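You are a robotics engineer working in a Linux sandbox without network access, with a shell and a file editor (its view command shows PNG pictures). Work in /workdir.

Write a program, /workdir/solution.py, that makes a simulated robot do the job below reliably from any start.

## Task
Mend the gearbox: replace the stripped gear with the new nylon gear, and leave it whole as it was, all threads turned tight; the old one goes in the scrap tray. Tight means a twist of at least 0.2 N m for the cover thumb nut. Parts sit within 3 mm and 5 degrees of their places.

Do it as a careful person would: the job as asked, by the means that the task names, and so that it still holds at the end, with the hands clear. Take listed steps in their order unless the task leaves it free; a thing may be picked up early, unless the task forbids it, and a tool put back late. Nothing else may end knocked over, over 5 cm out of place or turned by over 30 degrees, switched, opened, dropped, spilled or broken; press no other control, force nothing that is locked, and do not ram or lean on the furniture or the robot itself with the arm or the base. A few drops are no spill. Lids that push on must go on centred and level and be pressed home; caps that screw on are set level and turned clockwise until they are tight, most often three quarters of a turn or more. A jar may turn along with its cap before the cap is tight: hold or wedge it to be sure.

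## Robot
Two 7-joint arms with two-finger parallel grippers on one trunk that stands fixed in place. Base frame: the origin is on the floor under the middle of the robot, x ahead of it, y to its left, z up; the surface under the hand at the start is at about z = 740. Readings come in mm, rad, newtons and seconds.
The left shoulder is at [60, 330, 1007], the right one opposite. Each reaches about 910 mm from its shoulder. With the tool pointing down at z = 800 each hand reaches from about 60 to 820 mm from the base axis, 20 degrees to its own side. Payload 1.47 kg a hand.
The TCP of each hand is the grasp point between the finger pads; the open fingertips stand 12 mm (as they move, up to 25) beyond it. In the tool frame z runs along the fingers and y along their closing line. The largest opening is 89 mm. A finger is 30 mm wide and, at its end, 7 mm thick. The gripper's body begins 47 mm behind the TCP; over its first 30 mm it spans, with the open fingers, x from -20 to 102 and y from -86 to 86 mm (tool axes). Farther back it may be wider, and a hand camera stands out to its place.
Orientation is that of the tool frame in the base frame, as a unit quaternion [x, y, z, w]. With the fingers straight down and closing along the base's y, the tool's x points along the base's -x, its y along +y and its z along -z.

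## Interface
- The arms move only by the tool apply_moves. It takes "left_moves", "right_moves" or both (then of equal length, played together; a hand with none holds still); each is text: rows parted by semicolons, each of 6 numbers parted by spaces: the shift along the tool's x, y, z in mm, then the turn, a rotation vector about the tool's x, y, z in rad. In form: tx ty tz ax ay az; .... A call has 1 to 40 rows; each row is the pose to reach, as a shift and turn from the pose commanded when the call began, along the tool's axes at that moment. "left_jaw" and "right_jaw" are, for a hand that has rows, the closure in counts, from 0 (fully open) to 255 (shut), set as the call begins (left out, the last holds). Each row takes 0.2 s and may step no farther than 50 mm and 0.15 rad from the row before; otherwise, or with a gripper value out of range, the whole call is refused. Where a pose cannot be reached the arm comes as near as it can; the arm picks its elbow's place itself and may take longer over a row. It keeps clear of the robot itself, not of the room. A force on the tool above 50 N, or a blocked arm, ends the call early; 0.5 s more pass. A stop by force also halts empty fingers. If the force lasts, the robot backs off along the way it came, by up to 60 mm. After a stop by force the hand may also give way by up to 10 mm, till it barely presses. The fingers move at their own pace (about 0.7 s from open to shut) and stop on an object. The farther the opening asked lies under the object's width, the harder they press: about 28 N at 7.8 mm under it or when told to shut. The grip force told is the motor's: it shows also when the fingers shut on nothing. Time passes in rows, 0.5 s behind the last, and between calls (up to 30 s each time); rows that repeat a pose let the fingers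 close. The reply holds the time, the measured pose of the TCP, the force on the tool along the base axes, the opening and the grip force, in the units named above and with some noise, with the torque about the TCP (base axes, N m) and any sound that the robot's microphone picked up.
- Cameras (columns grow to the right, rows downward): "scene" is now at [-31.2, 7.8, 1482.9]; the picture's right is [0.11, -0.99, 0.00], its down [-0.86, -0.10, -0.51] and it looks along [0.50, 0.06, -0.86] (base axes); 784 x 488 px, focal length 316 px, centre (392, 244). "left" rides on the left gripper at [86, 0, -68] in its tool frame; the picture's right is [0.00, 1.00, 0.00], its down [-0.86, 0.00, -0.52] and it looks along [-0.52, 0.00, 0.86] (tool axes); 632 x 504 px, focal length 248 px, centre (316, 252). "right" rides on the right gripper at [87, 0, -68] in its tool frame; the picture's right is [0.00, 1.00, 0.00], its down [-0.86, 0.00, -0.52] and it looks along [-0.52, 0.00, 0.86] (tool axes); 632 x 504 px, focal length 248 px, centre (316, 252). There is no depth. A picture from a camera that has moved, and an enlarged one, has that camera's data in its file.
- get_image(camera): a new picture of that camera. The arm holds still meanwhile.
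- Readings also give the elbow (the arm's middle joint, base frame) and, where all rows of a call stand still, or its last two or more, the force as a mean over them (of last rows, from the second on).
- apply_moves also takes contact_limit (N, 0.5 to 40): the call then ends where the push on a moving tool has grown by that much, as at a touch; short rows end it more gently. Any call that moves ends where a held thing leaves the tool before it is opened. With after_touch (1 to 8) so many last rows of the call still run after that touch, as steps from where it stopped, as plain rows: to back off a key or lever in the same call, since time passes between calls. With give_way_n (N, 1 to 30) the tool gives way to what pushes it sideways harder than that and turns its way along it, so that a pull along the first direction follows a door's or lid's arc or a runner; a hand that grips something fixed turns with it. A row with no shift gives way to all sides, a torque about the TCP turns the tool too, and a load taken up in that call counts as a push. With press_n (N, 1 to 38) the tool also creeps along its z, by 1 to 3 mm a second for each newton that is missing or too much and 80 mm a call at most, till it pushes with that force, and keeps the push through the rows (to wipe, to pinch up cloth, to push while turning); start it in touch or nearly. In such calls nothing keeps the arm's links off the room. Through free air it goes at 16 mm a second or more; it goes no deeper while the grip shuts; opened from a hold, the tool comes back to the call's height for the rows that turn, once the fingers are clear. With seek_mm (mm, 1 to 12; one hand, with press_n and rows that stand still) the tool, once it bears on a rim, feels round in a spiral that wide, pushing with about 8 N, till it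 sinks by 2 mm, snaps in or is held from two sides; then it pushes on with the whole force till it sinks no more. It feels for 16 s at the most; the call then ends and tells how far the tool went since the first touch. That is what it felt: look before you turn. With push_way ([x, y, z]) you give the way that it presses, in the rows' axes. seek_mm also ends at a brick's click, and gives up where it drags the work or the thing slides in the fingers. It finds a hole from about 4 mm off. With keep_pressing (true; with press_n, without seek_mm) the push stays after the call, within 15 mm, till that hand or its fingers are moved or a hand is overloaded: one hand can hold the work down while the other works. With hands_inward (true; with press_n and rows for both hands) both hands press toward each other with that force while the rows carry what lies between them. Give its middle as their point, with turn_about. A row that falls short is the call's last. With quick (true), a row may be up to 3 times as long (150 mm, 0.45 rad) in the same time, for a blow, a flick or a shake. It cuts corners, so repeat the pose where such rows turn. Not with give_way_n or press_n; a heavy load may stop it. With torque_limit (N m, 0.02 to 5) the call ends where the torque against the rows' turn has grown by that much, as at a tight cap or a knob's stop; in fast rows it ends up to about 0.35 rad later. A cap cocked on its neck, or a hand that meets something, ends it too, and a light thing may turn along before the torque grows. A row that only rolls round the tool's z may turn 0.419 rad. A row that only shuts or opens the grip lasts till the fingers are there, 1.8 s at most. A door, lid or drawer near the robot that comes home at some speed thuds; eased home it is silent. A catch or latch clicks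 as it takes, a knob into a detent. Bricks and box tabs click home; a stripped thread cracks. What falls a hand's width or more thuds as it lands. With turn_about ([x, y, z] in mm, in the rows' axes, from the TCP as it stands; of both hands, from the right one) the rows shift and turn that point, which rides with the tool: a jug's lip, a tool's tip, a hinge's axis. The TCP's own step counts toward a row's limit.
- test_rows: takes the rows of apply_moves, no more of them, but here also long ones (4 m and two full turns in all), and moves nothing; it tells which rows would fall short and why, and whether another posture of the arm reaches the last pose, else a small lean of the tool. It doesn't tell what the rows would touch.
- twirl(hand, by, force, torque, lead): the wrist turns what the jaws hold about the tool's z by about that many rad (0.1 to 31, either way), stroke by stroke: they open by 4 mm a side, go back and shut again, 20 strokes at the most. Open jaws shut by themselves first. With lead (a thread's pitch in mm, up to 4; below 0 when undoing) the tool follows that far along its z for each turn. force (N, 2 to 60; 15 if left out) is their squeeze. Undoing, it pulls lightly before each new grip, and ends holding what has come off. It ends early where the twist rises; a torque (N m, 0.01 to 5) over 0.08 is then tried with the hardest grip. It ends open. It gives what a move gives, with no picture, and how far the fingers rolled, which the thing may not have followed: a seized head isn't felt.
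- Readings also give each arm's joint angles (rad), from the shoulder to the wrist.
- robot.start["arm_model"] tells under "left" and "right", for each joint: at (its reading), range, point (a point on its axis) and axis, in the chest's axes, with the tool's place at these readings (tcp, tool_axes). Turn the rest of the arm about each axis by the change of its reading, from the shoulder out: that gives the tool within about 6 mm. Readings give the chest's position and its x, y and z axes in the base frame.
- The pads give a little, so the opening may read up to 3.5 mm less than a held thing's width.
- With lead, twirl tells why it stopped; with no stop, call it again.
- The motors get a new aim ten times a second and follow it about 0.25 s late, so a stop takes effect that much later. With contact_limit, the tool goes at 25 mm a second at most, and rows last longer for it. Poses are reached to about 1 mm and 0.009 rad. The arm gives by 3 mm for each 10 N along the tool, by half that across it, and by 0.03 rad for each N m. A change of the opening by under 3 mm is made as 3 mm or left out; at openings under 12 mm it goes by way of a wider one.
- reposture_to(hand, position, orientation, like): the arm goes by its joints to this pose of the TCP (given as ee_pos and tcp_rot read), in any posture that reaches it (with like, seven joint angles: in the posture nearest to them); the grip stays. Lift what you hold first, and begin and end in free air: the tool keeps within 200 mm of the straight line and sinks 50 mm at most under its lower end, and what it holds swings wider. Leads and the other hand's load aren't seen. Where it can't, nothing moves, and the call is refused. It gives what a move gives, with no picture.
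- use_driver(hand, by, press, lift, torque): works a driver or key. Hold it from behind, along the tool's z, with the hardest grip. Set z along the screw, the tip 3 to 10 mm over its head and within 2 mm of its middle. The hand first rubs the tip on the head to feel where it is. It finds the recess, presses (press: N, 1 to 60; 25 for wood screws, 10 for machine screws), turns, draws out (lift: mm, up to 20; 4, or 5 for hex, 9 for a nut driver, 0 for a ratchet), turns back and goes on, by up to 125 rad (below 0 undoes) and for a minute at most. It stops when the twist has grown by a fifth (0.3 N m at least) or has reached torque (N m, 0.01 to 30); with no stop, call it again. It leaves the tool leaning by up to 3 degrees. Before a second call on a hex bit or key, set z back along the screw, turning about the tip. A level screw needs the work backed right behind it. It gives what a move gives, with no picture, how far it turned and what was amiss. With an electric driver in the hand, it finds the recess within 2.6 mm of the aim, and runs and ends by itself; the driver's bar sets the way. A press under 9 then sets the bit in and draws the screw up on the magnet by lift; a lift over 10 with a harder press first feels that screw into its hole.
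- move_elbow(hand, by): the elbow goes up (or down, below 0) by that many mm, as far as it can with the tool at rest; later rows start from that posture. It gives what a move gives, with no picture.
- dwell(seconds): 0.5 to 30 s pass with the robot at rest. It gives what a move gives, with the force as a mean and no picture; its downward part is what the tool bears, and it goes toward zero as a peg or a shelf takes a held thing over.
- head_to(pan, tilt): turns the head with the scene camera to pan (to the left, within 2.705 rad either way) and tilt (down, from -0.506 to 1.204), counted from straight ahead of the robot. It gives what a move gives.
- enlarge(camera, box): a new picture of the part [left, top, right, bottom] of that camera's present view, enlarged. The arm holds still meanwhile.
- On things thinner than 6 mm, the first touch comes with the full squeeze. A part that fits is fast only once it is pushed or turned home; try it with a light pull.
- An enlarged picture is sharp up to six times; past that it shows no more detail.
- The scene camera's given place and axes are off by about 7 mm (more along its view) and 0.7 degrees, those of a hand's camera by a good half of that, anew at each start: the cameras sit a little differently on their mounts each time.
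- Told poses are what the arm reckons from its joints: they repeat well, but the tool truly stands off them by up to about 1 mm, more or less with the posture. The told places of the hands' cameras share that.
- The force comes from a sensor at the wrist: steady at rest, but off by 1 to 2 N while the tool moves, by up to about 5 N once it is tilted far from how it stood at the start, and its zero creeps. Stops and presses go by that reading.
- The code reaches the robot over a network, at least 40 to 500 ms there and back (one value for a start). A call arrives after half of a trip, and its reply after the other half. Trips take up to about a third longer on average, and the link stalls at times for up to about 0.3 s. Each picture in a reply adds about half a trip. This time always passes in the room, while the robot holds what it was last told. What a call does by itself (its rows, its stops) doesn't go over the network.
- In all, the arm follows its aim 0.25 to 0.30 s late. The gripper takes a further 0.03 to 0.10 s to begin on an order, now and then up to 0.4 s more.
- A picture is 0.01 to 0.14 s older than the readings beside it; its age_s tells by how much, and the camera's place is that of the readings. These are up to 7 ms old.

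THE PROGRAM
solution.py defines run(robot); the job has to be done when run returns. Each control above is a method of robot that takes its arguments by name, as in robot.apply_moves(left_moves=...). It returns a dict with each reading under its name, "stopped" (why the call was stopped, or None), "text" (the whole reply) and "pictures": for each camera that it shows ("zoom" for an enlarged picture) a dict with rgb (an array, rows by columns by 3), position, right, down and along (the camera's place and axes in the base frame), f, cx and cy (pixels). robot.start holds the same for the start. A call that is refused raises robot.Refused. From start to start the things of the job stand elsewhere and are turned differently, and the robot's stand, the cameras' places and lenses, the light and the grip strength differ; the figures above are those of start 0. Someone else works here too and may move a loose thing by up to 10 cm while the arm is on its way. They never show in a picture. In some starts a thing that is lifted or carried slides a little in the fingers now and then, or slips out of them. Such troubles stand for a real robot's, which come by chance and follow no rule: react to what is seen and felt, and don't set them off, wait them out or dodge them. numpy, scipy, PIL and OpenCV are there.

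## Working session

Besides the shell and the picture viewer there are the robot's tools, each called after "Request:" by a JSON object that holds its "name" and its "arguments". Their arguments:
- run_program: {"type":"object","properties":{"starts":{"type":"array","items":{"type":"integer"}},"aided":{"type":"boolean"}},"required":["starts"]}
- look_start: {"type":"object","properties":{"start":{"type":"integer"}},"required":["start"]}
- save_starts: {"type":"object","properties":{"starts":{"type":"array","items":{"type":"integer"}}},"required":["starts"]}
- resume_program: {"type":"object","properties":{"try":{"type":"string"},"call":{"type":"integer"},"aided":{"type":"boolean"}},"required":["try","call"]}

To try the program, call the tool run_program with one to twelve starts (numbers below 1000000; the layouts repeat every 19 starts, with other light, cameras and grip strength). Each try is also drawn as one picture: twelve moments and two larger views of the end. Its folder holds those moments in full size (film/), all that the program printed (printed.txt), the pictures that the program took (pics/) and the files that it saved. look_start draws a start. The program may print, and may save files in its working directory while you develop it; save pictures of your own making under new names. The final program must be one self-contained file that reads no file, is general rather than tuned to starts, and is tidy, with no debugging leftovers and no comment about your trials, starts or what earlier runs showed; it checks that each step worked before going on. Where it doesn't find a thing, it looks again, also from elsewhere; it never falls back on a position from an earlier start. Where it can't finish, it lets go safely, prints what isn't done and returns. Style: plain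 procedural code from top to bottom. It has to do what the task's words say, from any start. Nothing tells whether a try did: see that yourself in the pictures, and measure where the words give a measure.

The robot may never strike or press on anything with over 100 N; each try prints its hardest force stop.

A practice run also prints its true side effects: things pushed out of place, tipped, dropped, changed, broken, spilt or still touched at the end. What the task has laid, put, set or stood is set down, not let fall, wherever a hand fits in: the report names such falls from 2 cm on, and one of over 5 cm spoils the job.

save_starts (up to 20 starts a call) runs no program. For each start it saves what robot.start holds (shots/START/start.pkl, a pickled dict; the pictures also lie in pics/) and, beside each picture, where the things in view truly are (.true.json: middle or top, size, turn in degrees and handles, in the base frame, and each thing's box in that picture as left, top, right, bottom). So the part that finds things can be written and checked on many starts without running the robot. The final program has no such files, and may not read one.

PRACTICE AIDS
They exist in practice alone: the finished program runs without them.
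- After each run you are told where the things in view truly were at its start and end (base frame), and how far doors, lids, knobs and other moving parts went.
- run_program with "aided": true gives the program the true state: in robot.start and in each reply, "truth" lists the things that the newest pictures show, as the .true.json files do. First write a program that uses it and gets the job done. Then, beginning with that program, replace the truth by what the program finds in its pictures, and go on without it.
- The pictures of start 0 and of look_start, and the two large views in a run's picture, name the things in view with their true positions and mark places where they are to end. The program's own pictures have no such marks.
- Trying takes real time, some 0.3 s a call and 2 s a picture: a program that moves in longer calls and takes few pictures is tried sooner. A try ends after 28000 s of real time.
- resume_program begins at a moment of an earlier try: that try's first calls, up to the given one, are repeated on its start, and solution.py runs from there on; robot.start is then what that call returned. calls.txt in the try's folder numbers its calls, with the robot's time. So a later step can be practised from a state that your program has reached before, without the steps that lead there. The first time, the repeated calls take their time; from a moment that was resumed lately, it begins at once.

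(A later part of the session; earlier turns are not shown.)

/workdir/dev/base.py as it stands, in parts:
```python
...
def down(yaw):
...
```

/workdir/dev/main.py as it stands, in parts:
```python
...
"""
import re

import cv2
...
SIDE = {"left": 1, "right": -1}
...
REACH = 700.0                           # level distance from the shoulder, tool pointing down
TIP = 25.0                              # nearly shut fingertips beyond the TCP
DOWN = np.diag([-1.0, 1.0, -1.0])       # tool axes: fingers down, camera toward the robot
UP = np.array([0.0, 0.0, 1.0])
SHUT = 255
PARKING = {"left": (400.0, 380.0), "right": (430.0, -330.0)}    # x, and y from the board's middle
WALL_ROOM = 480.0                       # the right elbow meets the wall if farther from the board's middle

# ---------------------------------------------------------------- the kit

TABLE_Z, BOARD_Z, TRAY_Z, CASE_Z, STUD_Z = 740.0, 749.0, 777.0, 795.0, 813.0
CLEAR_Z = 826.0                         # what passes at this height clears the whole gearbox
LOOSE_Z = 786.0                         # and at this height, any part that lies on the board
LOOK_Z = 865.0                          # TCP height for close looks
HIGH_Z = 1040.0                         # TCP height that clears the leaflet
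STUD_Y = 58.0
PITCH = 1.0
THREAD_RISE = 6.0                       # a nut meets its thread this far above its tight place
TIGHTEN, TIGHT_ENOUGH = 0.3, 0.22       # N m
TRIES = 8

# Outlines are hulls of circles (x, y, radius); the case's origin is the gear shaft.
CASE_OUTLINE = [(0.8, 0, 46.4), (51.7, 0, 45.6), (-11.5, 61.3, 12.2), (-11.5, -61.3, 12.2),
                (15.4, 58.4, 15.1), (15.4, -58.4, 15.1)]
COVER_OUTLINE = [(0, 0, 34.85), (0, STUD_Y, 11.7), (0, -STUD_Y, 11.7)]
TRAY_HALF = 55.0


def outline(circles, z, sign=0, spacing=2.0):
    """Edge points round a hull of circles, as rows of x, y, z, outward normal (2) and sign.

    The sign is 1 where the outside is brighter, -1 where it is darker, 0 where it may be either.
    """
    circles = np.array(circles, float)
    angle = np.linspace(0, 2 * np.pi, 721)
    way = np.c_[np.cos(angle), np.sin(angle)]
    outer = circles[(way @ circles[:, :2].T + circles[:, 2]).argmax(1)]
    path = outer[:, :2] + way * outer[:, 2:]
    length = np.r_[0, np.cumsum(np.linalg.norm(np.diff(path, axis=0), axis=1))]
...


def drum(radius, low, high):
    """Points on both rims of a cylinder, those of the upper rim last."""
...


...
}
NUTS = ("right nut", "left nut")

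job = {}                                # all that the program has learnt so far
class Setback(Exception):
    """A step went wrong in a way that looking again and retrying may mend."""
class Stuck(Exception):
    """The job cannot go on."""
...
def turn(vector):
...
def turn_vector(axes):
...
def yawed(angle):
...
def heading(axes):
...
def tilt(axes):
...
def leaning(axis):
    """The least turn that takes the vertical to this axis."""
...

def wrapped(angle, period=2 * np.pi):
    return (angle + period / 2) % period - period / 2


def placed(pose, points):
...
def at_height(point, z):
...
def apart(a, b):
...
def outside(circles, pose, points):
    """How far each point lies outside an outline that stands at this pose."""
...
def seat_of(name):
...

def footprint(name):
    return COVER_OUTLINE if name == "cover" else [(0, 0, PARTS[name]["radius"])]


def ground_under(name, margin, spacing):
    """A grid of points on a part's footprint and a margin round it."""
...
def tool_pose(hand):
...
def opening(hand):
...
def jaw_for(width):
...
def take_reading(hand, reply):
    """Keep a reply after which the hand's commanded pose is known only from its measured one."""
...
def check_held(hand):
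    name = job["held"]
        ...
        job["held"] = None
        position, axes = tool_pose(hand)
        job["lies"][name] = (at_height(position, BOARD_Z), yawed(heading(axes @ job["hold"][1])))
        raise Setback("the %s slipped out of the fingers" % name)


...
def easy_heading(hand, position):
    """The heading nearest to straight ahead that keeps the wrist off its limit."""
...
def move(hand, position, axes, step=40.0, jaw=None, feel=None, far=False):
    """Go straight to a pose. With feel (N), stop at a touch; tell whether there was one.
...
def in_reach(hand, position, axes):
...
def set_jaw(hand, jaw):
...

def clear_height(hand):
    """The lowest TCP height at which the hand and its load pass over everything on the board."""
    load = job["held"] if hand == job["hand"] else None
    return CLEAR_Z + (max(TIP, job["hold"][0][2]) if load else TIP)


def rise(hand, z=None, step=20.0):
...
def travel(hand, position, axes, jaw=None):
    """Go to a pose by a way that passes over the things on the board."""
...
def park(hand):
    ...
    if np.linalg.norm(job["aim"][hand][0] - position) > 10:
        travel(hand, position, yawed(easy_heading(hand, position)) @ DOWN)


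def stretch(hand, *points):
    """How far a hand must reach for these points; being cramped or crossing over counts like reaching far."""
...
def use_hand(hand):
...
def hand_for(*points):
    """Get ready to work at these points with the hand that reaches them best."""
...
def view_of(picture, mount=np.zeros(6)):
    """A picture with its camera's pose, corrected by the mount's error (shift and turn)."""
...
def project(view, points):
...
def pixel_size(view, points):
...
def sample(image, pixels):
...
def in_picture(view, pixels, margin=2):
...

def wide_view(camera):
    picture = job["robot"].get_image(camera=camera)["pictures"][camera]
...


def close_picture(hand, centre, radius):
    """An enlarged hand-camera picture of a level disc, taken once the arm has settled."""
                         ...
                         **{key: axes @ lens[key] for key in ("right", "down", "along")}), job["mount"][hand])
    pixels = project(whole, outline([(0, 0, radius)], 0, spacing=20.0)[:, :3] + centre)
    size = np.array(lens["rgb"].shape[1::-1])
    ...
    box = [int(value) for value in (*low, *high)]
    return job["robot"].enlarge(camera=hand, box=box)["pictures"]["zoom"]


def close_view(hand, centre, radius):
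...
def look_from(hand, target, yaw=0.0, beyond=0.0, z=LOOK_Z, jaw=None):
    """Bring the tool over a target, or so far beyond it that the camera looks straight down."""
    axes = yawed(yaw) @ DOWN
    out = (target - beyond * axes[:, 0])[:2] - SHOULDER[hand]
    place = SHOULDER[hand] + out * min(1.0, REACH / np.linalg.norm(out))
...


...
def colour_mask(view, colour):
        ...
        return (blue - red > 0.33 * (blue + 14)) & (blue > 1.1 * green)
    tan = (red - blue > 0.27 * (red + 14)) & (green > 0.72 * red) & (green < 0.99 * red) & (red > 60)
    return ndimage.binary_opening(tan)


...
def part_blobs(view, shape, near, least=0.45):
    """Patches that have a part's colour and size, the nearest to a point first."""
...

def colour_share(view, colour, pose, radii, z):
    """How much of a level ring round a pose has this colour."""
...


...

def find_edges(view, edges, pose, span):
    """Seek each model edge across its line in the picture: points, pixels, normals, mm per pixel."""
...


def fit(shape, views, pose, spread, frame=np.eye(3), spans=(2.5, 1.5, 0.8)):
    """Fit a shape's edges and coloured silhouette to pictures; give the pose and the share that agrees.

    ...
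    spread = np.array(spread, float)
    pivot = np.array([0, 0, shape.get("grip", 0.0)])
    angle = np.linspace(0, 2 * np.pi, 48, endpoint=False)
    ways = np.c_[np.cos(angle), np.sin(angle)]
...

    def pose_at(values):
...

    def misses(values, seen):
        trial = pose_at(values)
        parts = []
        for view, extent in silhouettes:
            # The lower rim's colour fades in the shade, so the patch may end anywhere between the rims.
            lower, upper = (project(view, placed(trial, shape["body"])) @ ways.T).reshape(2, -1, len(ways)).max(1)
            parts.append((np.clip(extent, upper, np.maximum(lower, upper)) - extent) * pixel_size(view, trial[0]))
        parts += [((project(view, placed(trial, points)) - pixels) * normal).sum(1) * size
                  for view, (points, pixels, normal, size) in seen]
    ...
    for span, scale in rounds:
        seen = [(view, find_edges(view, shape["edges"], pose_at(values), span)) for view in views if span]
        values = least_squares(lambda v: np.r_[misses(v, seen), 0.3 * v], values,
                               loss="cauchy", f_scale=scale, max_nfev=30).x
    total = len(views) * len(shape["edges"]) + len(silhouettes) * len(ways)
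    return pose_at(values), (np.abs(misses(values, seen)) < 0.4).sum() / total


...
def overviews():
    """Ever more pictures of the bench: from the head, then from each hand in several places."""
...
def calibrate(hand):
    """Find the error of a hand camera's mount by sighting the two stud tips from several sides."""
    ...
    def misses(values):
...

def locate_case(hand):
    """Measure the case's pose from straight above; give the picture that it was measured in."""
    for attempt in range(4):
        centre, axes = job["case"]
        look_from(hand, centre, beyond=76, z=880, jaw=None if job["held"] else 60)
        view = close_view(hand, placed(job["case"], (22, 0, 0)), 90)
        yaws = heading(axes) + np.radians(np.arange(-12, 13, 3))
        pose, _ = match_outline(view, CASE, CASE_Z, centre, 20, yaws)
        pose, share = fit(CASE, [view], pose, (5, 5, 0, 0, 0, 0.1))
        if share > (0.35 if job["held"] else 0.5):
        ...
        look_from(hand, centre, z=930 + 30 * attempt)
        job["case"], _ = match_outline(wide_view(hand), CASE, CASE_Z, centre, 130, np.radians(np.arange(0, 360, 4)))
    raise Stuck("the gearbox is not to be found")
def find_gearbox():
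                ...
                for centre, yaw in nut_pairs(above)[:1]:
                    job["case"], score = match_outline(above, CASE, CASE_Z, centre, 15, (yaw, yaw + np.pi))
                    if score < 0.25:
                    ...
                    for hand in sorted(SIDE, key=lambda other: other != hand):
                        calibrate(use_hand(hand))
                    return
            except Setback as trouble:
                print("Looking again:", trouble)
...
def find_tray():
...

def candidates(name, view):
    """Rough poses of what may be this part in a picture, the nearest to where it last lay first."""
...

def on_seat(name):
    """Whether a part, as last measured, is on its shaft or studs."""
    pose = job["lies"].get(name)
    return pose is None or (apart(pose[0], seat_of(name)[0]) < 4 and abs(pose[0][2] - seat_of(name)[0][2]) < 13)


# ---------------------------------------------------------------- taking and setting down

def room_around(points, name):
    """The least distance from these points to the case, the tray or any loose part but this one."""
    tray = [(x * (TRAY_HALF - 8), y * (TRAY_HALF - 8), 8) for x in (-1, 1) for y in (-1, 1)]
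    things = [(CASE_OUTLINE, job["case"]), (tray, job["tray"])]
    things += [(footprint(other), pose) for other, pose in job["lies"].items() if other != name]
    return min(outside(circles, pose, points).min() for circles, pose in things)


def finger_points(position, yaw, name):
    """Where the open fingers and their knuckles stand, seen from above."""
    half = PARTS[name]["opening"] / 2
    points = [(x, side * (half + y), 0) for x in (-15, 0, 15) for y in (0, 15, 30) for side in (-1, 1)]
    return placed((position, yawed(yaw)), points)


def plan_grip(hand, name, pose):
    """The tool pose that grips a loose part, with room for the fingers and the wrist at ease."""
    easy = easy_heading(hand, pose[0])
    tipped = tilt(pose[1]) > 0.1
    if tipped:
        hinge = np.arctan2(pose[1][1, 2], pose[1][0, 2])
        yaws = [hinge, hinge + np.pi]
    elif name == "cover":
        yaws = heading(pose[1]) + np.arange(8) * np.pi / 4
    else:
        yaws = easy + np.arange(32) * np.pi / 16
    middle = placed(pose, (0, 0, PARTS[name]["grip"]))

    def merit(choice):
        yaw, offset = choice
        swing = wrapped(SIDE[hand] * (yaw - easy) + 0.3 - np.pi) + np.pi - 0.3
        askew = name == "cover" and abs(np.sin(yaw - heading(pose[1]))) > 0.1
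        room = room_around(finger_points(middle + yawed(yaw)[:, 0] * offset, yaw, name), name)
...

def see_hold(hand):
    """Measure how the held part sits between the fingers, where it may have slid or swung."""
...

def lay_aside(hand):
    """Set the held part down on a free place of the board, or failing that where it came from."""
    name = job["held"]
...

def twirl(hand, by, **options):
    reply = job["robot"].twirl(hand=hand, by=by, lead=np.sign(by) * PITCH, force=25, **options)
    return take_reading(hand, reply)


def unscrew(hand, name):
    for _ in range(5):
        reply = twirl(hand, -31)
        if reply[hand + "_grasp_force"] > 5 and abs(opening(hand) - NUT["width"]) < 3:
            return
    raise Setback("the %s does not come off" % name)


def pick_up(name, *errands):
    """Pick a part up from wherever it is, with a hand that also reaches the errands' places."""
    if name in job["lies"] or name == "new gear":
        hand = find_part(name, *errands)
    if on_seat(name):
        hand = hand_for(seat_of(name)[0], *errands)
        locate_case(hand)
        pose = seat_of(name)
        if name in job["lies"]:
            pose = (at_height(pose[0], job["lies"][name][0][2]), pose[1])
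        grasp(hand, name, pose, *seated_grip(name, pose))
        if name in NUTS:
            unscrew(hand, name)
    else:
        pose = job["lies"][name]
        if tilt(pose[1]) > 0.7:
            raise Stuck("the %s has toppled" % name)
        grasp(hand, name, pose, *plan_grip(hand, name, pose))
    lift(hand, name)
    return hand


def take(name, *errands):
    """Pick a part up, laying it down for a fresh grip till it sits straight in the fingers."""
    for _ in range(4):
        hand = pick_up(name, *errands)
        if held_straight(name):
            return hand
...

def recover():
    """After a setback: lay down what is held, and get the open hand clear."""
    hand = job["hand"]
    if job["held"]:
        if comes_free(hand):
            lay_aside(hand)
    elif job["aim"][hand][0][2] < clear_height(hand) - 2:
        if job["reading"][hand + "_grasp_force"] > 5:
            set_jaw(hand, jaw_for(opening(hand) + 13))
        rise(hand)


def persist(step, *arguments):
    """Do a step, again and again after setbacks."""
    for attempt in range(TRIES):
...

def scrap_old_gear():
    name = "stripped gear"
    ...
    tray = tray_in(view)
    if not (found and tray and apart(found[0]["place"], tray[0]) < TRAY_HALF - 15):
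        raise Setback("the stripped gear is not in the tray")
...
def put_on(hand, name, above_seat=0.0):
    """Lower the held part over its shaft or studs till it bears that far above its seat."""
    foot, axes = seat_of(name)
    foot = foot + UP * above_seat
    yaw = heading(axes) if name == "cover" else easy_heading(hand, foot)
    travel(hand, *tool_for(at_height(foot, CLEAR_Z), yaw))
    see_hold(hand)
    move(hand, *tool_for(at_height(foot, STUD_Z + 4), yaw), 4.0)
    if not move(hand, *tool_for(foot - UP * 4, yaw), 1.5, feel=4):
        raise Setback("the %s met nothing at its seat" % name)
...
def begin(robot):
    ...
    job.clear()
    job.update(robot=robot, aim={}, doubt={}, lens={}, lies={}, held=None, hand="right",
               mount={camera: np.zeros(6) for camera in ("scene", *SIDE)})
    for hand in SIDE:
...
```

View /workdir/pics/m.png

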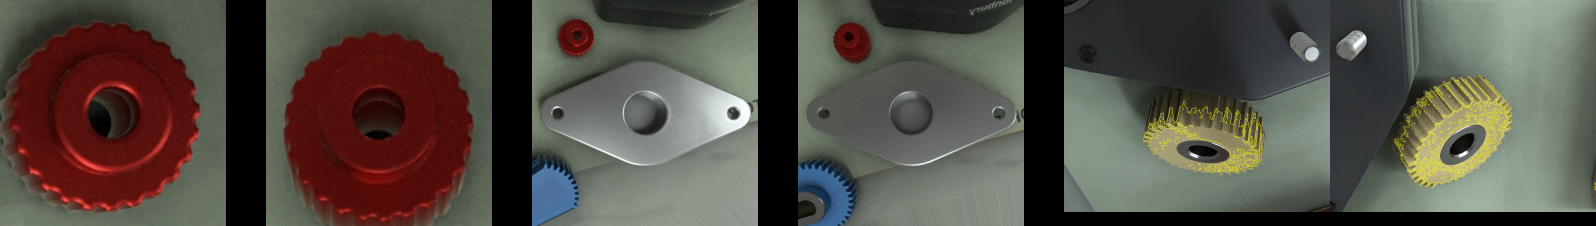

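```bash
cd /workdir && cp dev/main.py dev/main_v4.py && python3 - <<'E'
s=open('dev/main.py').read()
def rep(a,b,n=1):
    global s
    assert s.count(a)==n,(a,s.count(a))
    s=s.replace(a,b)
def between(a,b,new):
    global s
    i=s.index(a); j=s.index(b,i)
    s=s[:i]+new+s[j:]

between('SHUT = 255\n','def outline(','''SHUT = 255
GAP = 14.0                              # how much wider than a part the fingers open
LEANS = (-0.5, -0.25, 0.0, 0.3, 0.5, 0.7, 0.9)                  # of the tool; above 0 its camera rises
PARKING = {"left": (400.0, 380.0), "right": (430.0, -330.0)}    # x, and y from the board's middle

# ---------------------------------------------------------------- the bench and the kit

WALL_ROOM = 480.0                       # how far to the right of the board's middle an elbow may go
LEAFLET_X = 140.0                       # the leaflet stands at least this far behind the board's middle
TABLE_Z, BOARD_Z, TRAY_Z, CASE_Z, STUD_Z = 740.0, 749.0, 777.0, 795.0, 813.0
CLEAR_Z = 826.0                         # what passes at this height clears the whole gearbox
LOOSE_Z = 786.0                         # and at this height, any part that lies on the board
LOOK_Z, SEARCH_Z = 865.0, 945.0         # TCP heights for close looks and for wider ones
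HIGH_Z = 1040.0                         # TCP height that clears the leaflet
BOARD_COLOUR = np.array([132.0, 140.0, 120.0])
STUD_Y = 58.0
PITCH = 1.0
THREAD_RISE = 6.0                       # a nut meets its thread this far above its tight place
TIGHTEN, TIGHT_ENOUGH = 0.3, 0.22       # N m
DEPTH = 6.0                             # fingertips beyond the middle of a grip
TRIES = 8

# Outlines are hulls of circles (x, y, radius); the case's origin is the gear shaft.
CASE_OUTLINE = [(0.8, 0, 46.4), (51.7, 0, 45.6), (-11.5, 61.3, 12.2), (-11.5, -61.3, 12.2),
                (15.4, 58.4, 15.1), (15.4, -58.4, 15.1)]
COVER_OUTLINE = [(0, 0, 34.85), (0, STUD_Y, 11.7), (0, -STUD_Y, 11.7)]
BOARD_OUTLINE = [(x, y, 0) for x in (-125, 125) for y in (-300, 300)]
TRAY_OUTLINE = [(-52, -52, 3), (52, -52, 3), (52, 52, 3), (-52, 52, 3)]


''')
between('def drum(','NUTS = (','''def ring(radius, z, sign=0, x=0.0, y=0.0, spacing=2.0):
    return outline([(x, y, radius)], z, sign, spacing)


def rims(*circles):
    """Points on circles (radius, z) round a part's axis."""
    return np.vstack([ring(radius, z, spacing=1.0)[:, :3] for radius, z in circles])


def gear_face(z):
    return np.vstack([ring(6.3, z, 1, spacing=1.0), ring(11.95, z)])


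def cover_face(z):
    return np.vstack([outline(COVER_OUTLINE, z), ring(3.7, z, y=STUD_Y), ring(3.7, z, y=-STUD_Y)])


CASE = {"top": np.vstack([outline(CASE_OUTLINE, 0, 1), ring(20.4, 0, 1, x=66.1), ring(22.5, 0, -1, x=66.1)]),
        "face": 0.0, "height": 0.0}

# top, under: the edges seen from either side; body: the coloured part; seat: the place on the case;
# grips: height, width and the face that the fingers must stay above, the grip for fitting first.
NUT = {"colour": "red", "body": rims((7.85, 0.2), (12.73, 4.2), (12.73, 13.8)), "area": 550.0,
       "top": ring(3.4, 14, 1), "under": np.vstack([ring(3.45, 0, 1), ring(7.85, 0, -1)]),
       "radius": 13.0, "height": 14.0, "grips": [(8.5, 25.3, -np.inf)]}
GEAR = {"area": 2200.0, "top": gear_face(28), "under": gear_face(0), "radius": 27.0, "height": 28.0,
        "grips": [(25.0, 24.0, 16.0), (8.0, 53.0, -np.inf)], "seat": (0, 0, -18.0)}
PARTS = {
    "left nut": dict(NUT, seat=(0, STUD_Y, 5.0)),
    "right nut": dict(NUT, seat=(0, -STUD_Y, 5.0)),
    "stripped gear": dict(GEAR, colour="tan", body=rims((26.2, 0.2), (26.2, 15.8))),
    "new gear": dict(GEAR, colour="blue", body=rims((27.1, 0.2), (27.1, 15.8))),
    "cover": {"top": np.vstack([cover_face(4.8), ring(18, 23), ring(10.95, 23)]),
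              "under": np.vstack([cover_face(0.2), ring(14.15, 0, 1), ring(15.15, 0, -1)]),
              "face": 4.8, "radius": 70.0, "height": 23.0,
              "grips": [(14.0, 40.0, 5.0), (2.5, 69.7, -np.inf)], "seat": (0, 0, 0.0)},
}
''')
rep('''def wrapped(angle''','''def tool_axes(yaw, lean=0.0):
    return yawed(yaw) @ turn((0, lean, 0)) @ DOWN


def wrapped(angle''')
rep('''def footprint(name):''','''def ground_z(point):
    return CASE_Z if outside(CASE_OUTLINE, job["case"], point)[0] < 0 else BOARD_Z


def part_points(name):
    """Points that span a part, in its own frame."""
    return np.vstack([PARTS[name][key][:, :3] for key in ("top", "under", "body") if key in PARTS[name]])


def hand_points(width):
    """Points on the fingers at this opening, and points on the gripper and wrist, in the tool frame."""
    fingers = [(x, side * (width / 2 + y), z) for x in (-15, 0, 15) for side in (-1, 1)
               for y, z in ((0, TIP), (8, TIP), (0, 5), (16, 5), (30, -12))]
    gripper = [(x, y, -47) for x in (-20, 40, 102) for y in (-86, -43, 0, 43, 86)]
    wrist = [(x, y, z) for x, y in ((60, 0), (-60, 0), (0, 60), (0, -60)) for z in (-150, -280)]
    return np.array(fingers, float), np.array(gripper + wrist, float)


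def footprint(name):''')
rep('''        job["lies"][name] = (at_height(position, BOARD_Z), yawed''','''        job["lies"][name] = (at_height(position, ground_z(position)), yawed''')
rep('''    load = job["held"] if hand == job["hand"] else None
    return CLEAR_Z + (max(TIP, job["hold"][0][2]) if load else TIP)
''','''    depth = -min(points.min() for points in (part @ job["aim"][hand][1][2] for part in hand_points(0)))
    if job["held"] and hand == job["hand"]:
        depth = max(depth, 100 if leans(job["hold"]) else job["hold"][0][2])
    return CLEAR_Z + depth
''')
rep('''    depth = -min(points.min() for points in (part @ job["aim"][hand][1][2] for part in hand_points(0)))
''','''    depth = -(np.vstack(hand_points(0)) @ job["aim"][hand][1][2]).min()
''')
rep('''def clear_height(hand):''','''def leans(hold):
    """Whether the tool must lean to stand a part upright that it holds in this way."""
    return tilt(DOWN @ hold[1]) > 0.1


def clear_height(hand):''')
rep("travel(hand, position, yawed(easy_heading(hand, position)) @ DOWN)","travel(hand, position, tool_axes(easy_heading(hand, position)))")
rep("    axes = yawed(yaw) @ DOWN\n    out =","    axes = tool_axes(yaw)\n    out =")
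between('def wide_view(','def close_picture(','''def balanced(picture, camera):
    return dict(picture, rgb=(picture["rgb"] * job["gains"][camera]).astype(np.float32))


def wide_view(camera):
    picture = job["robot"].get_image(camera=camera)["pictures"][camera]
    return view_of(balanced(picture, camera), job["mount"][camera])


''')
rep('outline([(0, 0, radius)], 0, spacing=20.0)[:, :3] + centre','ring(radius, 0, spacing=20.0)[:, :3] + centre')
rep('''    return job["robot"].enlarge(camera=hand, box=box)["pictures"]["zoom"]''','''    return balanced(job["robot"].enlarge(camera=hand, box=box)["pictures"]["zoom"], hand)''')
rep("tan = (red - blue > 0.27 * (red + 14))","tan = (red - blue > 0.22 * (red + 14))")
between('def colour_share(','def find_edges(','''def edge_field(view, grid, cell, signed):
    """The way and the strength of the picture's edges on a plane grid, as complex numbers.

    Unsigned, the angles are doubled, so that it does not matter which side is the brighter one.
    """
    pixels = project(view, grid)
    blur = np.clip(0.6 * cell / abs(pixel_size(view, grid.mean((0, 1)))), 0.5, 6)
    image = sample(cv2.GaussianBlur(view["rgb"].astype(np.float32), (0, 0), blur), pixels)
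    slope = np.gradient(image, axis=0) + 1j * np.gradient(image, axis=1)
    slope *= in_picture(view, pixels)[..., None]
    field, full = (slope.sum(-1), 12.0) if signed else ((slope ** 2).sum(-1), 25.0)
    return field / (np.abs(field) + full)


def match_outline(shape, views, pose, span, degrees, cell=1.5):
    """Shift a pose in its plane and turn it so that a shape's outline fits best; give it and its score."""
    edges = shape["top"][np.abs(shape["top"][:, 2] - shape["face"]) < 1]
    signed = edges[:, 5].any()
    margin = int(np.linalg.norm(edges[:, :2], axis=1).max() / cell) + 2
    half = margin + int(span / cell)
    x, y = np.mgrid[-half:half + 1, -half:half + 1] * cell
    grid = placed(pose, np.dstack([x, y, np.full(x.shape, shape["face"])]))
    field = np.mean([edge_field(view, grid, cell, signed) for view in views], axis=0)
    field = np.dstack([field.real, field.imag]).astype(np.float32)
    best = (None, -np.inf)
    for angle in np.radians(degrees):
        points = (edges[:, 0] + 1j * edges[:, 1]) * np.exp(1j * angle) / cell
        normals = (edges[:, 3] + 1j * edges[:, 4]) * np.exp(1j * angle)
        normals = normals * edges[:, 5] if signed else normals ** 2
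        pattern = np.zeros((2 * margin + 1, 2 * margin + 1, 2), np.float32)
        cells = np.round([points.real, points.imag]).astype(int) + margin
        np.add.at(pattern, tuple(cells), np.c_[normals.real, normals.imag])
        scores = cv2.matchTemplate(field, pattern, cv2.TM_CCORR) / len(edges)
        if scores.max() > best[1]:
            shift = (np.array(np.unravel_index(scores.argmax(), scores.shape)) - (half - margin)) * cell
            best = ((placed(pose, (*shift, 0)), pose[1] @ yawed(angle)), scores.max())
    return best


''')
rep('''def fit(shape, views''','''def facing_edges(shape, view, pose):
    return shape["top" if (view["eye"] - pose[0]) @ pose[1][:, 2] > 0 else "under"]


def fit(shape, views''')
rep('''    pivot = np.array([0, 0, shape.get("grip", 0.0)])
''','''    pivot = UP * shape["height"] / 2
''')
rep('''    def misses(values, seen):
        trial = pose_at(values)
        parts = []
        for view, extent in silhouettes:
            # The lower rim's colour fades in the shade, so the patch may end anywhere between the rims.
            lower, upper = (project(view, placed(trial, shape["body"])) @ ways.T).reshape(2, -1, len(ways)).max(1)
            parts.append((np.clip(extent, upper, np.maximum(lower, upper)) - extent) * pixel_size(view, trial[0]))
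''','''    def misses(values, seen, lit):
        trial = pose_at(values)
        parts = []
        for view, extent in silhouettes:
            # The colour fades in the shade, so the patch may end anywhere beyond the body's upper half.
            reach = project(view, placed(trial, shape["body"])) @ ways.T
            parts.append((np.clip(extent, reach[lit].max(0), reach.max(0)) - extent) * pixel_size(view, trial[0]))
''')
rep('''        seen = [(view, find_edges(view, shape["edges"], pose_at(values), span)) for view in views if span]
        values = least_squares(lambda v: np.r_[misses(v, seen), 0.3 * v], values,
                               loss="cauchy", f_scale=scale, max_nfev=30).x
    total = len(views) * len(shape["edges"]) + len(silhouettes) * len(ways)
    return pose_at(values), (np.abs(misses(values, seen)) < 0.4).sum() / total
''','''        now = pose_at(values)
        edges = [facing_edges(shape, view, now) for view in views]
        seen = [(view, find_edges(view, sought, now, span)) for view, sought in zip(views, edges) if span]
        heights = placed(now, shape.get("body", shape["top"])[:, :3])[:, 2]
        lit = heights > (heights.min() + heights.max()) / 2
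        values = least_squares(lambda v: np.r_[misses(v, seen, lit), 0.3 * v], values,
                               loss="cauchy", f_scale=scale, max_nfev=30).x
    total = sum(map(len, edges)) + len(silhouettes) * len(ways)
    return pose_at(values), (np.abs(misses(values, seen, lit)) < 0.4).sum() / total
''')
rep('''def locate_case(hand):''','''def balance_colours(hand):
    """Take out a hand camera's colour cast, with the board beside the gearbox as the reference."""
    view = wide_view(hand)
    points = [(x, side * y, 0) for x in range(-60, 41, 10) for y in range(100, 161, 10) for side in (-1, 1)]
    colours = sample(view["rgb"], project(view, placed(job["board"], points))[None])[0]
    job["gains"][hand] = np.clip(job["gains"][hand] * BOARD_COLOUR / np.median(colours, axis=0), 0.6, 1.6)


def locate_case(hand):''')
rep('''        centre, axes = job["case"]
        look_from(hand, centre, beyond=76''','''        centre = job["case"][0]
        look_from(hand, centre, beyond=76''')
rep('''        yaws = heading(axes) + np.radians(np.arange(-12, 13, 3))
        pose, _ = match_outline(view, CASE, CASE_Z, centre, 20, yaws)
''','''        pose, _ = match_outline(CASE, [view], job["case"], 20, range(-12, 13, 3))
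''')
rep('''match_outline(wide_view(hand), CASE, CASE_Z, centre, 130, np.radians(np.arange(0, 360, 4)))''','''match_outline(CASE, [wide_view(hand)], job["case"], 130, range(0, 360, 4))''')
rep('''match_outline(above, CASE, CASE_Z, centre, 15, (yaw, yaw + np.pi))''','''match_outline(CASE, [above], (centre, yawed(yaw)), 15, (0, 180))''')
rep('''                        calibrate(use_hand(hand))
''','''                        calibrate(use_hand(hand))
                        balance_colours(hand)
''')

between('def candidates(','def on_seat(','''def is_other_nut(name, place):
    return name in NUTS and any(apart(place, job["lies"].get(other, seat_of(other))[0]) < 20
                                for other in NUTS if other != name)


def candidates(name, view):
    """Rough poses of what may be this part in a picture, the nearest to where it last lay first."""
    shape = PARTS[name]
    near = job["lies"].get(name, job["board"])[0]
    if name == "cover":
        pose, score = match_outline(shape, [view], (at_height(near, BOARD_Z), np.eye(3)), 220, range(0, 180, 4))
        return [pose] if score > 0.25 else []
    places = [at_height(blob["place"], z) for z in (CASE_Z, BOARD_Z)
              for blob in part_blobs(view, shape, at_height(near, z + 12)) if ground_z(blob["place"]) == z]
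    return [(place, np.eye(3)) for place in sorted(places, key=lambda place: apart(place, near))
            if outside(BOARD_OUTLINE, job["board"], place)[0] < 120
            and place[0] < job["board"][0][0] + LEAFLET_X + 10 and not is_other_nut(name, place)]


def either_way_up(pose):
    """A pose of the cover, and the one with its plate in the same place but upside down."""
    return [pose, (placed(pose, (0, 0, 5)), pose[1] @ DOWN)]


def search_cover(hand, near):
    """The rough pose of the cover near a point, however it leans: planes of every slope are tried."""
    shape = PARTS["cover"]
    centre = at_height(near, LOOSE_Z)
    views = []
    for swing in (0.0, 1.5, 3.0):
        look_from(hand, centre, easy_heading(hand, centre) + SIDE[hand] * swing, z=SEARCH_Z, jaw=0)
        views.append(close_view(hand, centre, 150))
    slopes = [turn(yawed(way)[:, 0] * slope) for slope in np.radians((0, 20, 40, 60, 80))
              for way in np.linspace(0, 2 * np.pi, 1 + int(18 * np.sin(slope)), endpoint=False)]
    matches = [match_outline(shape, views, (centre + axes[:, 2] * level, axes), 75, range(0, 180, 9), 2.5)
               for axes in slopes for level in range(-63, 64, 9)]
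    starts = [start for pose, _ in sorted(matches, key=lambda match: -match[1])[:8] for start in either_way_up(pose)]
    fits = [fit(shape, views, start, (10, 10, 10, 0.3, 0.3, 0.2), start[1], (6, 4, 4, 2.5, 1.5, 0.8))
            for start in starts]
    return max(fits, key=lambda result: result[1])[0]


def best_pose(name, views, guess, places):
    """The pose of a loose part that fits these views best, and the share of it that agrees.

    places tells, for a coloured part, a point on each view's ray toward it.
    """
    shape = PARTS[name]
    if name == "cover":
        starts = either_way_up(match_outline(shape, views, guess, 25, range(-20, 21, 2))[0])
        level, free = (5, 5, 3, 0, 0, 0.1), (5, 5, 3, 0.1, 0.1, 0.1)
    else:
        rays = [(place - view["eye"]) / np.linalg.norm(place - view["eye"]) for place, view in zip(places, views)]
        across = [np.eye(3) - np.outer(ray, ray) for ray in rays]
        centre = np.linalg.solve(sum(across), sum(a @ view["eye"] for a, view in zip(across, views)))
        turns = [np.eye(3), DOWN] + [turn(yawed(way * np.pi / 3)[:, 0] * slope)
                                     for slope in (0.8, 1.6, 2.4) for way in range(6)]
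        starts = [(centre - axes @ shape["body"].mean(0), axes) for axes in turns]
        level, free = (10, 10, 10, 0, 0, 0), (10, 10, 10, 1, 1, 0)
    best = (None, 0.0)
    for count, (start, spread) in enumerate([(start, level) for start in starts[:2]] + [(s, free) for s in starts]):
        pose, share = fit(shape, views, start, spread, start[1])
        share -= 0.05 * (spread == free)
        if share > best[1] and TABLE_Z - 5 < placed(pose, part_points(name))[:, 2].min() < CLEAR_Z:
            best = (pose, share)
        if count and best[1] > 0.8:
            break
    return best


def measure(hand, name, guess):
    """The exact pose of a loose part near a guess, from two or three sides, or None if it is not there."""
    shape = PARTS[name]
    centre = placed(guess, (0, 0, shape["height"] / 2))
    views, places = [], []
    for swing in (1.2, 0.0, 2.8):
        look_from(hand, centre, easy_heading(hand, centre) + SIDE[hand] * swing, beyond=15,
                  z=max(LOOK_Z, centre[2] + 90), jaw=jaw_for(66))
        views.append(close_view(hand, centre, max(shape["radius"] + 25, 60)))
        if name != "cover":
            found = [blob["place"] for blob in part_blobs(views[-1], shape, centre, least=0.3) if blob["whole"]]
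            if not found:
                return None
            centre = found[0]
            places.append(centre)
        if len(views) > 1:
            pose, share = best_pose(name, views, guess, places)
            if share < 0.3 or share > 0.7 and tilt(pose[1]) < 0.5:
                break
    return pose if share > 0.45 and not is_other_nut(name, pose[0]) else None


def find_part(name, *errands):
    """Find a loose part, searching ever wider; give the hand that suits it and the errands' places."""
    def guesses():
        if name in job["lies"]:
            last = job["lies"][name]
            yield last
            hand = hand_for(last[0])
            look_from(hand, last[0], easy_heading(hand, last[0]), z=SEARCH_Z, jaw=0)
            yield from candidates(name, wide_view(hand))[:2]
            if name == "cover":
                yield search_cover(hand_for(last[0]), last[0])
        for view in overviews():
            yield from candidates(name, view)[:2]

    for guess in guesses():
        hand = hand_for(guess[0], *errands)
        if stretch(hand, guess[0]) > REACH:
            hand = hand_for(guess[0])
        pose = measure(hand, name, guess)
        if pose:
            job["lies"][name] = pose
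            return hand
    raise Stuck("the %s is not to be found" % name)


''')
between('def on_seat(','def see_hold(','''def on_seat(name):
    """Whether a part, as last measured, is on its shaft or studs."""
    seat = seat_of(name)
    pose = job["lies"].get(name, seat)
    return apart(pose[0], seat[0]) < 4 and abs(pose[0][2] - seat[0][2]) < 13 and tilt(pose[1]) < 0.1


# ---------------------------------------------------------------- planning grips

def room_around(points, name):
    """The least distance from these points to the wall, the leaflet or anything on the bench but this part."""
    things = [(CASE_OUTLINE, job["case"], CASE_Z), (TRAY_OUTLINE, job["tray"], BOARD_Z + 4)]
    things += [([(0, y, 6)], job["case"], STUD_Z) for y in (-STUD_Y, 0, STUD_Y)]
    things += [([TRAY_OUTLINE[side - 1], TRAY_OUTLINE[side]], job["tray"], TRAY_Z) for side in range(4)]
    if points[:, 2].min() < BOARD_Z - 1:
        things.append((BOARD_OUTLINE, job["board"], BOARD_Z))
    for other in PARTS.keys() - {name}:
        pose = job["lies"].get(other, seat_of(other))
        things.append((footprint(other), pose, placed(pose, part_points(other))[:, 2].max()))
    x, y, z = (points - at_height(job["board"][0], 0)).T
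    return np.min([np.maximum(outside(circles, pose, points), z - top) for circles, pose, top in things]
                  + [y + WALL_ROOM, np.maximum(LEAFLET_X - x, z - HIGH_Z + TIP)])


def standard_hold(name):
    return UP * (PARTS[name]["grips"][0][0] - DEPTH + TIP), DOWN


def tool_for(hold, foot, yaw):
    """The tool pose that stands a part, held in this way, upright with this underside and heading."""
    axes = yawed(yaw) @ hold[1].T
    return foot - axes @ hold[0], axes


def hold_of(name, pose, tool):
    """The pose in the tool frame that a part has once the fingers close on it.

    A toppled part can be righted only as far as the hand can lean over the board. It is then
    reckoned with as if it were upright and stood on its lowest point.
    """
    position, axes = tool
    part_axes = pose[1] if name == "cover" else leaning(pose[1][:, 2]) @ yawed(heading(axes))
    hold = ((pose[0] - position) @ axes * (1, 0, 1), axes.T @ part_axes)
    if not leans(hold):
        return hold
    upright = 0.0 if name == "stripped gear" else np.arctan2(hold[1][0, 2], -hold[1][2, 2])
    for lean in np.linspace(min(upright, max(LEANS)), 0, 40):
        axes = tool_axes(0, lean)
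        part, fingers, gripper = (points @ axes.T for points in (placed(hold, part_points(name)), *hand_points(0)))
        lowest = min(part[:, 2].min(), fingers[:, 2].min())
        if gripper[:, 2].min() > lowest + 12:
            break
    part_axes = axes @ hold[1]
    return at_height(part.mean(0), lowest) @ axes, axes.T @ leaning(part_axes[:, 2]).T @ part_axes


def fit_to_go_on(name, grip):
    """Whether a grip holds a part as it must be held to go to its place."""
    foot, axes = hold = hold_of(name, grip["pose"], grip["tool"])
    in_line = abs(foot[0]) < 4 and abs(np.sin(heading(DOWN @ axes))) < 0.15
    return not leans(hold) and (in_line or name == "stripped gear")


def finger_places(name, pose, axes):
    """Where a tool with these axes can close on a part, clear of it and of the ground: (cost, position, width)."""
    ground = placed(pose, part_points(name))[:, 2].min()
    for kind, (height, width, face) in enumerate(PARTS[name]["grips"]):
        if kind and name == "cover" and abs(axes[:, 1] @ pose[1][:, 0]) < 0.97:
            continue
        tip = TIP - max(width - 40, 0) / 4
        for offset, depth in itertools.product((0, -8, 8, -12, 12), (DEPTH, DEPTH / 2)):
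            position = placed(pose, (0, 0, height)) - axes @ (offset, 0, tip - depth)
            fingers = placed((position, axes), hand_points(width)[0] - UP * (TIP - tip))
            if fingers[:, 2].min() > ground + 1 and ((fingers - pose[0]) @ pose[1][:, 2]).min() > face + 1:
                yield 4 * kind + abs(offset) / 2 + DEPTH - depth, position, width


def grip_choices(hand, name, pose):
    """Grips on a loose part: first those that right it most, with room for the hand and the wrist at ease."""
    axis = pose[1][:, 2]
    easy = easy_heading(hand, pose[0])
    if np.hypot(*axis[:2]) > 0.1:
        yaws = np.arctan2(axis[1], axis[0]) + np.array([0, np.pi])
    elif name == "cover":
        yaws = heading(pose[1]) + np.arange(8) * np.pi / 4
    else:
        yaws = easy + np.arange(32) * np.pi / 16
    choices = []
    for yaw in yaws:
        slant = np.arctan2(axis @ yawed(yaw)[:, 0], axis[2])
        swing = wrapped(SIDE[hand] * (yaw - easy) + 0.3 - np.pi) + np.pi - 0.3
        askew = name == "cover" and abs(np.sin(yaw - heading(pose[1]))) > 0.1
        for lean in [slant] * (min(LEANS) < slant < max(LEANS)) + [*LEANS] * (tilt(pose[1]) > 0.1):
            upright = wrapped(lean - slant)
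            short = max(min(LEANS) - upright, upright - max(LEANS), 0.3) * (name != "stripped gear")
            effort = 25 * short + 3 * abs(lean) + 2 * (lean != slant) + 3 * askew + abs(swing) * (0.5 + 2.5 * (swing > 5.2))
            axes = tool_axes(yaw, lean)
            for cost, position, width in finger_places(name, pose, axes):
                room = room_around(placed((position, axes), np.vstack(hand_points(width + GAP))), name)
                grip = {"hand": hand, "pose": pose, "tool": (position, axes), "width": width}
                choices.append((effort + cost + max(5 - room, 0) + 3 * max(-room, 0), grip))
    return [grip for _, grip in sorted(choices, key=lambda choice: choice[0])]


def loose_grip(hand, name):
    """The best grip on a loose part that is in reach and unlike those already tried in vain."""
    for grip in grip_choices(hand, name, job["lies"][name]):
        position, axes = grip["tool"]
        if all(np.linalg.norm(turn_vector(axes.T @ other)) > 0.18 for other in job["tried"]):
            job["tried"].append(axes)
            look_from(hand, position, heading(axes), z=clear_height(hand), jaw=jaw_for(grip["width"] + GAP))
            if tilt(DOWN @ axes) < 0.1 or in_reach(hand, position, axes):
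                return grip
    job["tried"].clear()
    raise Setback("the fingers cannot get at the %s" % name)


def seated_grip(hand, name, z):
    """The grip on a part that is on its shaft or studs with its underside at this height."""
    foot, axes = seat_of(name)
    return {"hand": hand, "pose": (at_height(foot, z), axes), "width": PARTS[name]["grips"][0][1],
            "tool": tool_for(standard_hold(name), at_height(foot, z), heading(axes))}


def plan_grip(name, *errands):
    """Look where a part is and choose a grip on it, with a hand that also reaches the errands' places."""
    if name in job["lies"] or name == "new gear":
        hand = find_part(name, *errands)
        if not on_seat(name):
            return loose_grip(hand, name)
    hand = hand_for(seat_of(name)[0], *errands)
    locate_case(hand)
    return seated_grip(hand, name, job["lies"].get(name, seat_of(name))[0][2])


# ---------------------------------------------------------------- taking and setting down

def grasp(name, grip):
    """Feel the way down to a grip and close the fingers."""
    hand, (position, axes) = grip["hand"], grip["tool"]
    back = max((CLEAR_Z + TIP - position[2]) / -axes[2, 2], 15)
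    travel(hand, position - back * axes[:, 2], axes, jaw_for(grip["width"] + GAP))
    if move(hand, position, axes, 4.0, feel=5) and np.linalg.norm(tool_pose(hand)[0] - position) > 2.5:
        raise Setback("the fingers met something beside the %s" % name)
    set_jaw(hand, SHUT)
    if abs(opening(hand) - grip["width"]) > 3.5:
        raise Setback("the fingers did not close on the %s" % name)
    job["hold"] = hold_of(name, grip["pose"], (tool_pose(hand)[0], axes))


def held_pose(hand):
    tool = tool_pose(hand)
    return placed(tool, job["hold"][0]), tool[1] @ job["hold"][1]


def withdraw(hand):
    """Draw the open fingers back along their length, and up."""
    position, axes = job["aim"][hand]
    if tilt(DOWN @ axes) > 0.2:
        move(hand, position - 60 * axes[:, 2], axes, 8.0)
    rise(hand)


def release(hand):
    name, job["held"] = job["held"], None
    set_jaw(hand, jaw_for(opening(hand) + GAP))
    if name:
        job["lies"][name] = held_pose(hand)
    withdraw(hand)


def comes_free(hand):
    """Lift what the fingers hold gently; let go of it if it is fast."""
    position, axes = job["aim"][hand]
    top = min(position[2] + 32, clear_height(hand))
    if top > position[2] + 1 and move(hand, at_height(position, top), axes, 3.0, feel=7):
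        release(hand)
        return False
    rise(hand, step=12.0)
    return True


''')
between('def see_hold(','def recover(','''def twirl(hand, by, **options):
    reply = job["robot"].twirl(hand=hand, by=by, lead=np.sign(by) * PITCH, force=25, **options)
    return take_reading(hand, reply)


def unscrew(hand, name):
    for _ in range(5):
        reply = twirl(hand, -31)
        if reply[hand + "_grasp_force"] > 5 and abs(opening(hand) - NUT["grips"][0][1]) < 3:
            return
    raise Setback("the %s does not come off" % name)


def pick_up(name, grip):
    hand = grip["hand"]
    grasp(name, grip)
    if name in NUTS and on_seat(name):
        unscrew(hand, name)
    job["lies"][name] = held_pose(hand)
    job["held"], job["held width"] = name, opening(hand)
    if not comes_free(hand):
        raise Setback("the %s is caught" % name)
    job["tried"].clear()


def see_hold(hand):
    """Measure how the held part sits between the fingers, where it may have slid or swung."""
    name = job["held"]
    shape = PARTS[name]
    foot, part_axes = held_pose(hand)
    view = close_view(hand, foot + UP * shape["height"] / 2, shape["radius"] + 14)
    position, axes = tool_pose(hand)
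    roll = 0.1 * (name == "cover")
    trials = [(0, 0, 0, (2, 2, 1, 0, 0, roll))]
    trials += [(x, z, swing, (3, 2, 2, 0, 0.05, roll))
               for swing in (0, -0.12, 0.12) for z in (0, 4) for x in (0, -4, 4)]
    best = (None, 0.4)
    for x, z, swing, spread in trials:
        start = (foot + axes @ (x, 0, z), turn(axes[:, 1] * swing) @ part_axes)
        pose, share = fit(shape, [view], start, spread, axes)
        if share > best[1]:
            best = (pose, share)
        if best[1] > 0.65:
            break
    if not best[0]:
        raise Setback("the %s does not sit well in the fingers" % name)
    job["hold"] = ((best[0][0] - position) @ axes, axes.T @ best[0][1])


def foot_height(hand):
    return held_pose(hand)[0][2]


def set_down(hand, foot, yaw):
    """Lower the held part till it bears, then let go."""
    travel(hand, *tool_for(job["hold"], at_height(foot, min(foot[2] + LOOSE_Z - BOARD_Z, CLEAR_Z)), yaw))
    for _ in range(3):
        move(hand, *tool_for(job["hold"], at_height(foot, TABLE_Z - 4), yaw), 2.5, feel=3)
        if foot_height(hand) < foot[2] + 4:
            break
    if foot_height(hand) > foot[2] + 12:
        raise Setback("the %s meets something on its way down" % job["held"])
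    release(hand)


def free_spots(hand, name, hold):
    """Places on the board with room for a part and the hand, as (cost, foot, heading), the handiest first."""
    start = job["lies"].get(name, seat_of(name))[0]
    ground = np.vstack([outline(footprint(name), 0, spacing=15.0)[:, :3], ground_under(name, 0, 16)])
    gripper = np.vstack(hand_points(PARTS[name]["grips"][-1 if leans(hold) else 0][1] + GAP))
    swings = np.arange(7 if leans(hold) else 3 if name == "cover" else 1) * np.pi / 4
    spots = []
    for x, y, swing in itertools.product(range(-90, 61, 15), range(-270, 271, 15), swings):
        foot = placed(job["board"], (x, y, 0))
        yaw = easy_heading(hand, foot) + SIDE[hand] * swing
        points = placed((foot, yawed(yaw)), ground)
        reach = stretch(hand, foot)
        if reach < REACH - 20 and outside(BOARD_OUTLINE, job["board"], points).max() < -12:
            room = room_around(np.vstack([points, placed(tool_for(hold, foot, yaw), gripper)]), name)
            if room > 4:
                spots.append((apart(foot, start) - 5 * min(room, 28) + 3 * max(reach - 610, 0) + 30 * swing, foot, yaw))
    return sorted(spots, key=lambda spot: spot[0])


def is_bare(view, points):
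    """Whether these points all show the board's own colour."""
    colours = sample(cv2.GaussianBlur(view["rgb"], (0, 0), 2) + 5, project(view, points)[None])[0]
    brightness = colours.mean(1)
    hue = colours / brightness[:, None]
    odd = (np.abs(hue - np.median(hue, axis=0)).max(1) > 0.1) | (brightness < 0.5 * np.median(brightness))
    return odd.mean() < 0.02


def bare_spot(hand, name, hold):
    """Look for a place on the board where a part can be set down: its foot and heading there, or None."""
    radius = PARTS[name]["radius"]
    seen = []
    for _, foot, yaw in free_spots(hand, name, hold):
        if len(seen) < 12 and all(apart(foot, place) + 60 * abs(yaw - angle) > 45 for place, angle in seen):
            seen.append((foot, yaw))
            position, axes = tool_for(hold, foot, yaw)
            look_from(hand, foot, heading(axes), beyond=20 + min(radius, 35), z=clear_height(hand))
            if leans(hold) and not in_reach(hand, position, axes):
                continue
            if is_bare(close_view(hand, foot, radius + 25), placed((foot, yawed(yaw)), ground_under(name, 8, 2))):
                return foot, yaw
    return None


def move_aside(name, grip):
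    """Take a part by this grip and set it down on a bare place of the board, as upright as can be."""
    spot = bare_spot(grip["hand"], name, hold_of(name, grip["pose"], grip["tool"]))
    if not spot:
        raise Setback("there is no room on the board for the %s" % name)
    pick_up(name, grip)
    set_down(grip["hand"], *spot)


def take(name, *errands):
    """Pick a part up, first laying it down for a fresh grip as often as it takes to hold it straight."""
    for _ in range(6):
        grip = plan_grip(name, *errands)
        if fit_to_go_on(name, grip) and stretch(grip["hand"], *errands) < REACH + 40:
            pick_up(name, grip)
            return grip["hand"]
        move_aside(name, grip)
    raise Setback("the %s cannot be gripped straight" % name)


''')
between('def recover(','def persist(','''def recover():
    """After a setback: lay down what is held, and get the open hand clear."""
    hand, name = job["hand"], job["held"]
    if name:
        if comes_free(hand):
            foot, axes = job["lies"][name]
            set_down(hand, *(bare_spot(hand, name, job["hold"]) or (foot, heading(axes))))
    elif job["aim"][hand][0][2] < clear_height(hand) - 2:
        if job["reading"][hand + "_grasp_force"] > 5:
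            set_jaw(hand, jaw_for(opening(hand) + GAP))
        withdraw(hand)


''')
between('''        pose = job["lies"][name]
        if pose[0][2] < BOARD_Z + 3''','def scrap_old_gear','''        if placed(job["lies"][name], part_points(name))[:, 2].max() < BOARD_Z + PARTS[name]["height"] + 4:
            return
    spots = [spot for hand in SIDE for spot in free_spots(hand, name, standard_hold(name))]
    move_aside(name, plan_grip(name, *[foot for _, foot, _ in sorted(spots, key=lambda spot: spot[0])[:1]]))


''')
rep('''        lay_aside(hand)
        find_tray()''','''        recover()
        find_tray()''')
rep('''apart(found[0]["place"], tray[0]) < TRAY_HALF - 15):''','''outside(TRAY_OUTLINE, tray, found[0]["place"])[0] < -15):''')
rep("tool_for(at_height(foot, CLEAR_Z), yaw)",'tool_for(job["hold"], at_height(foot, CLEAR_Z), yaw)')
rep("tool_for(at_height(foot, STUD_Z + 4), yaw)",'tool_for(job["hold"], at_height(foot, STUD_Z + 4), yaw)')
rep("tool_for(foot - UP * 4, yaw)",'tool_for(job["hold"], foot - UP * 4, yaw)')
rep('''    foot, axes = seat_of(name)
    pose = (foot + UP * THREAD_RISE, axes)
    grasp(hand, name, pose, *seated_grip(name, (pose[0] - UP * 2, axes)))
''','''    grasp(name, seated_grip(hand, name, seat_of(name)[0][2] + THREAD_RISE - 2))
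''')
rep('''lies={}, held=None, hand="right",
               mount={camera: np.zeros(6) for camera in ("scene", *SIDE)})''','''lies={}, tried=[], held=None, hand="right",
               mount={camera: np.zeros(6) for camera in ("scene", *SIDE)},
               gains={camera: np.ones(3) for camera in ("scene", *SIDE)})''')
rep("import re\n","import itertools\nimport re\n")
open('dev/main.py','w').write(s)
E
python3 -m pyflakes dev/main.py 2>&1 | head; grep -n '"edges"\|lay_aside\|TRAY_HALF\|"opening"\|"grip"\]' dev/main.py; wc -l dev/main.py; awk 'length>120' dev/main.py
```

```text
python3.13: No module named pyflakes
1411 dev/main.py
            effort = 25 * short + 3 * abs(lean) + 2 * (lean != slant) + 3 * askew + abs(swing) * (0.5 + 2.5 * (swing > 5.2))
```

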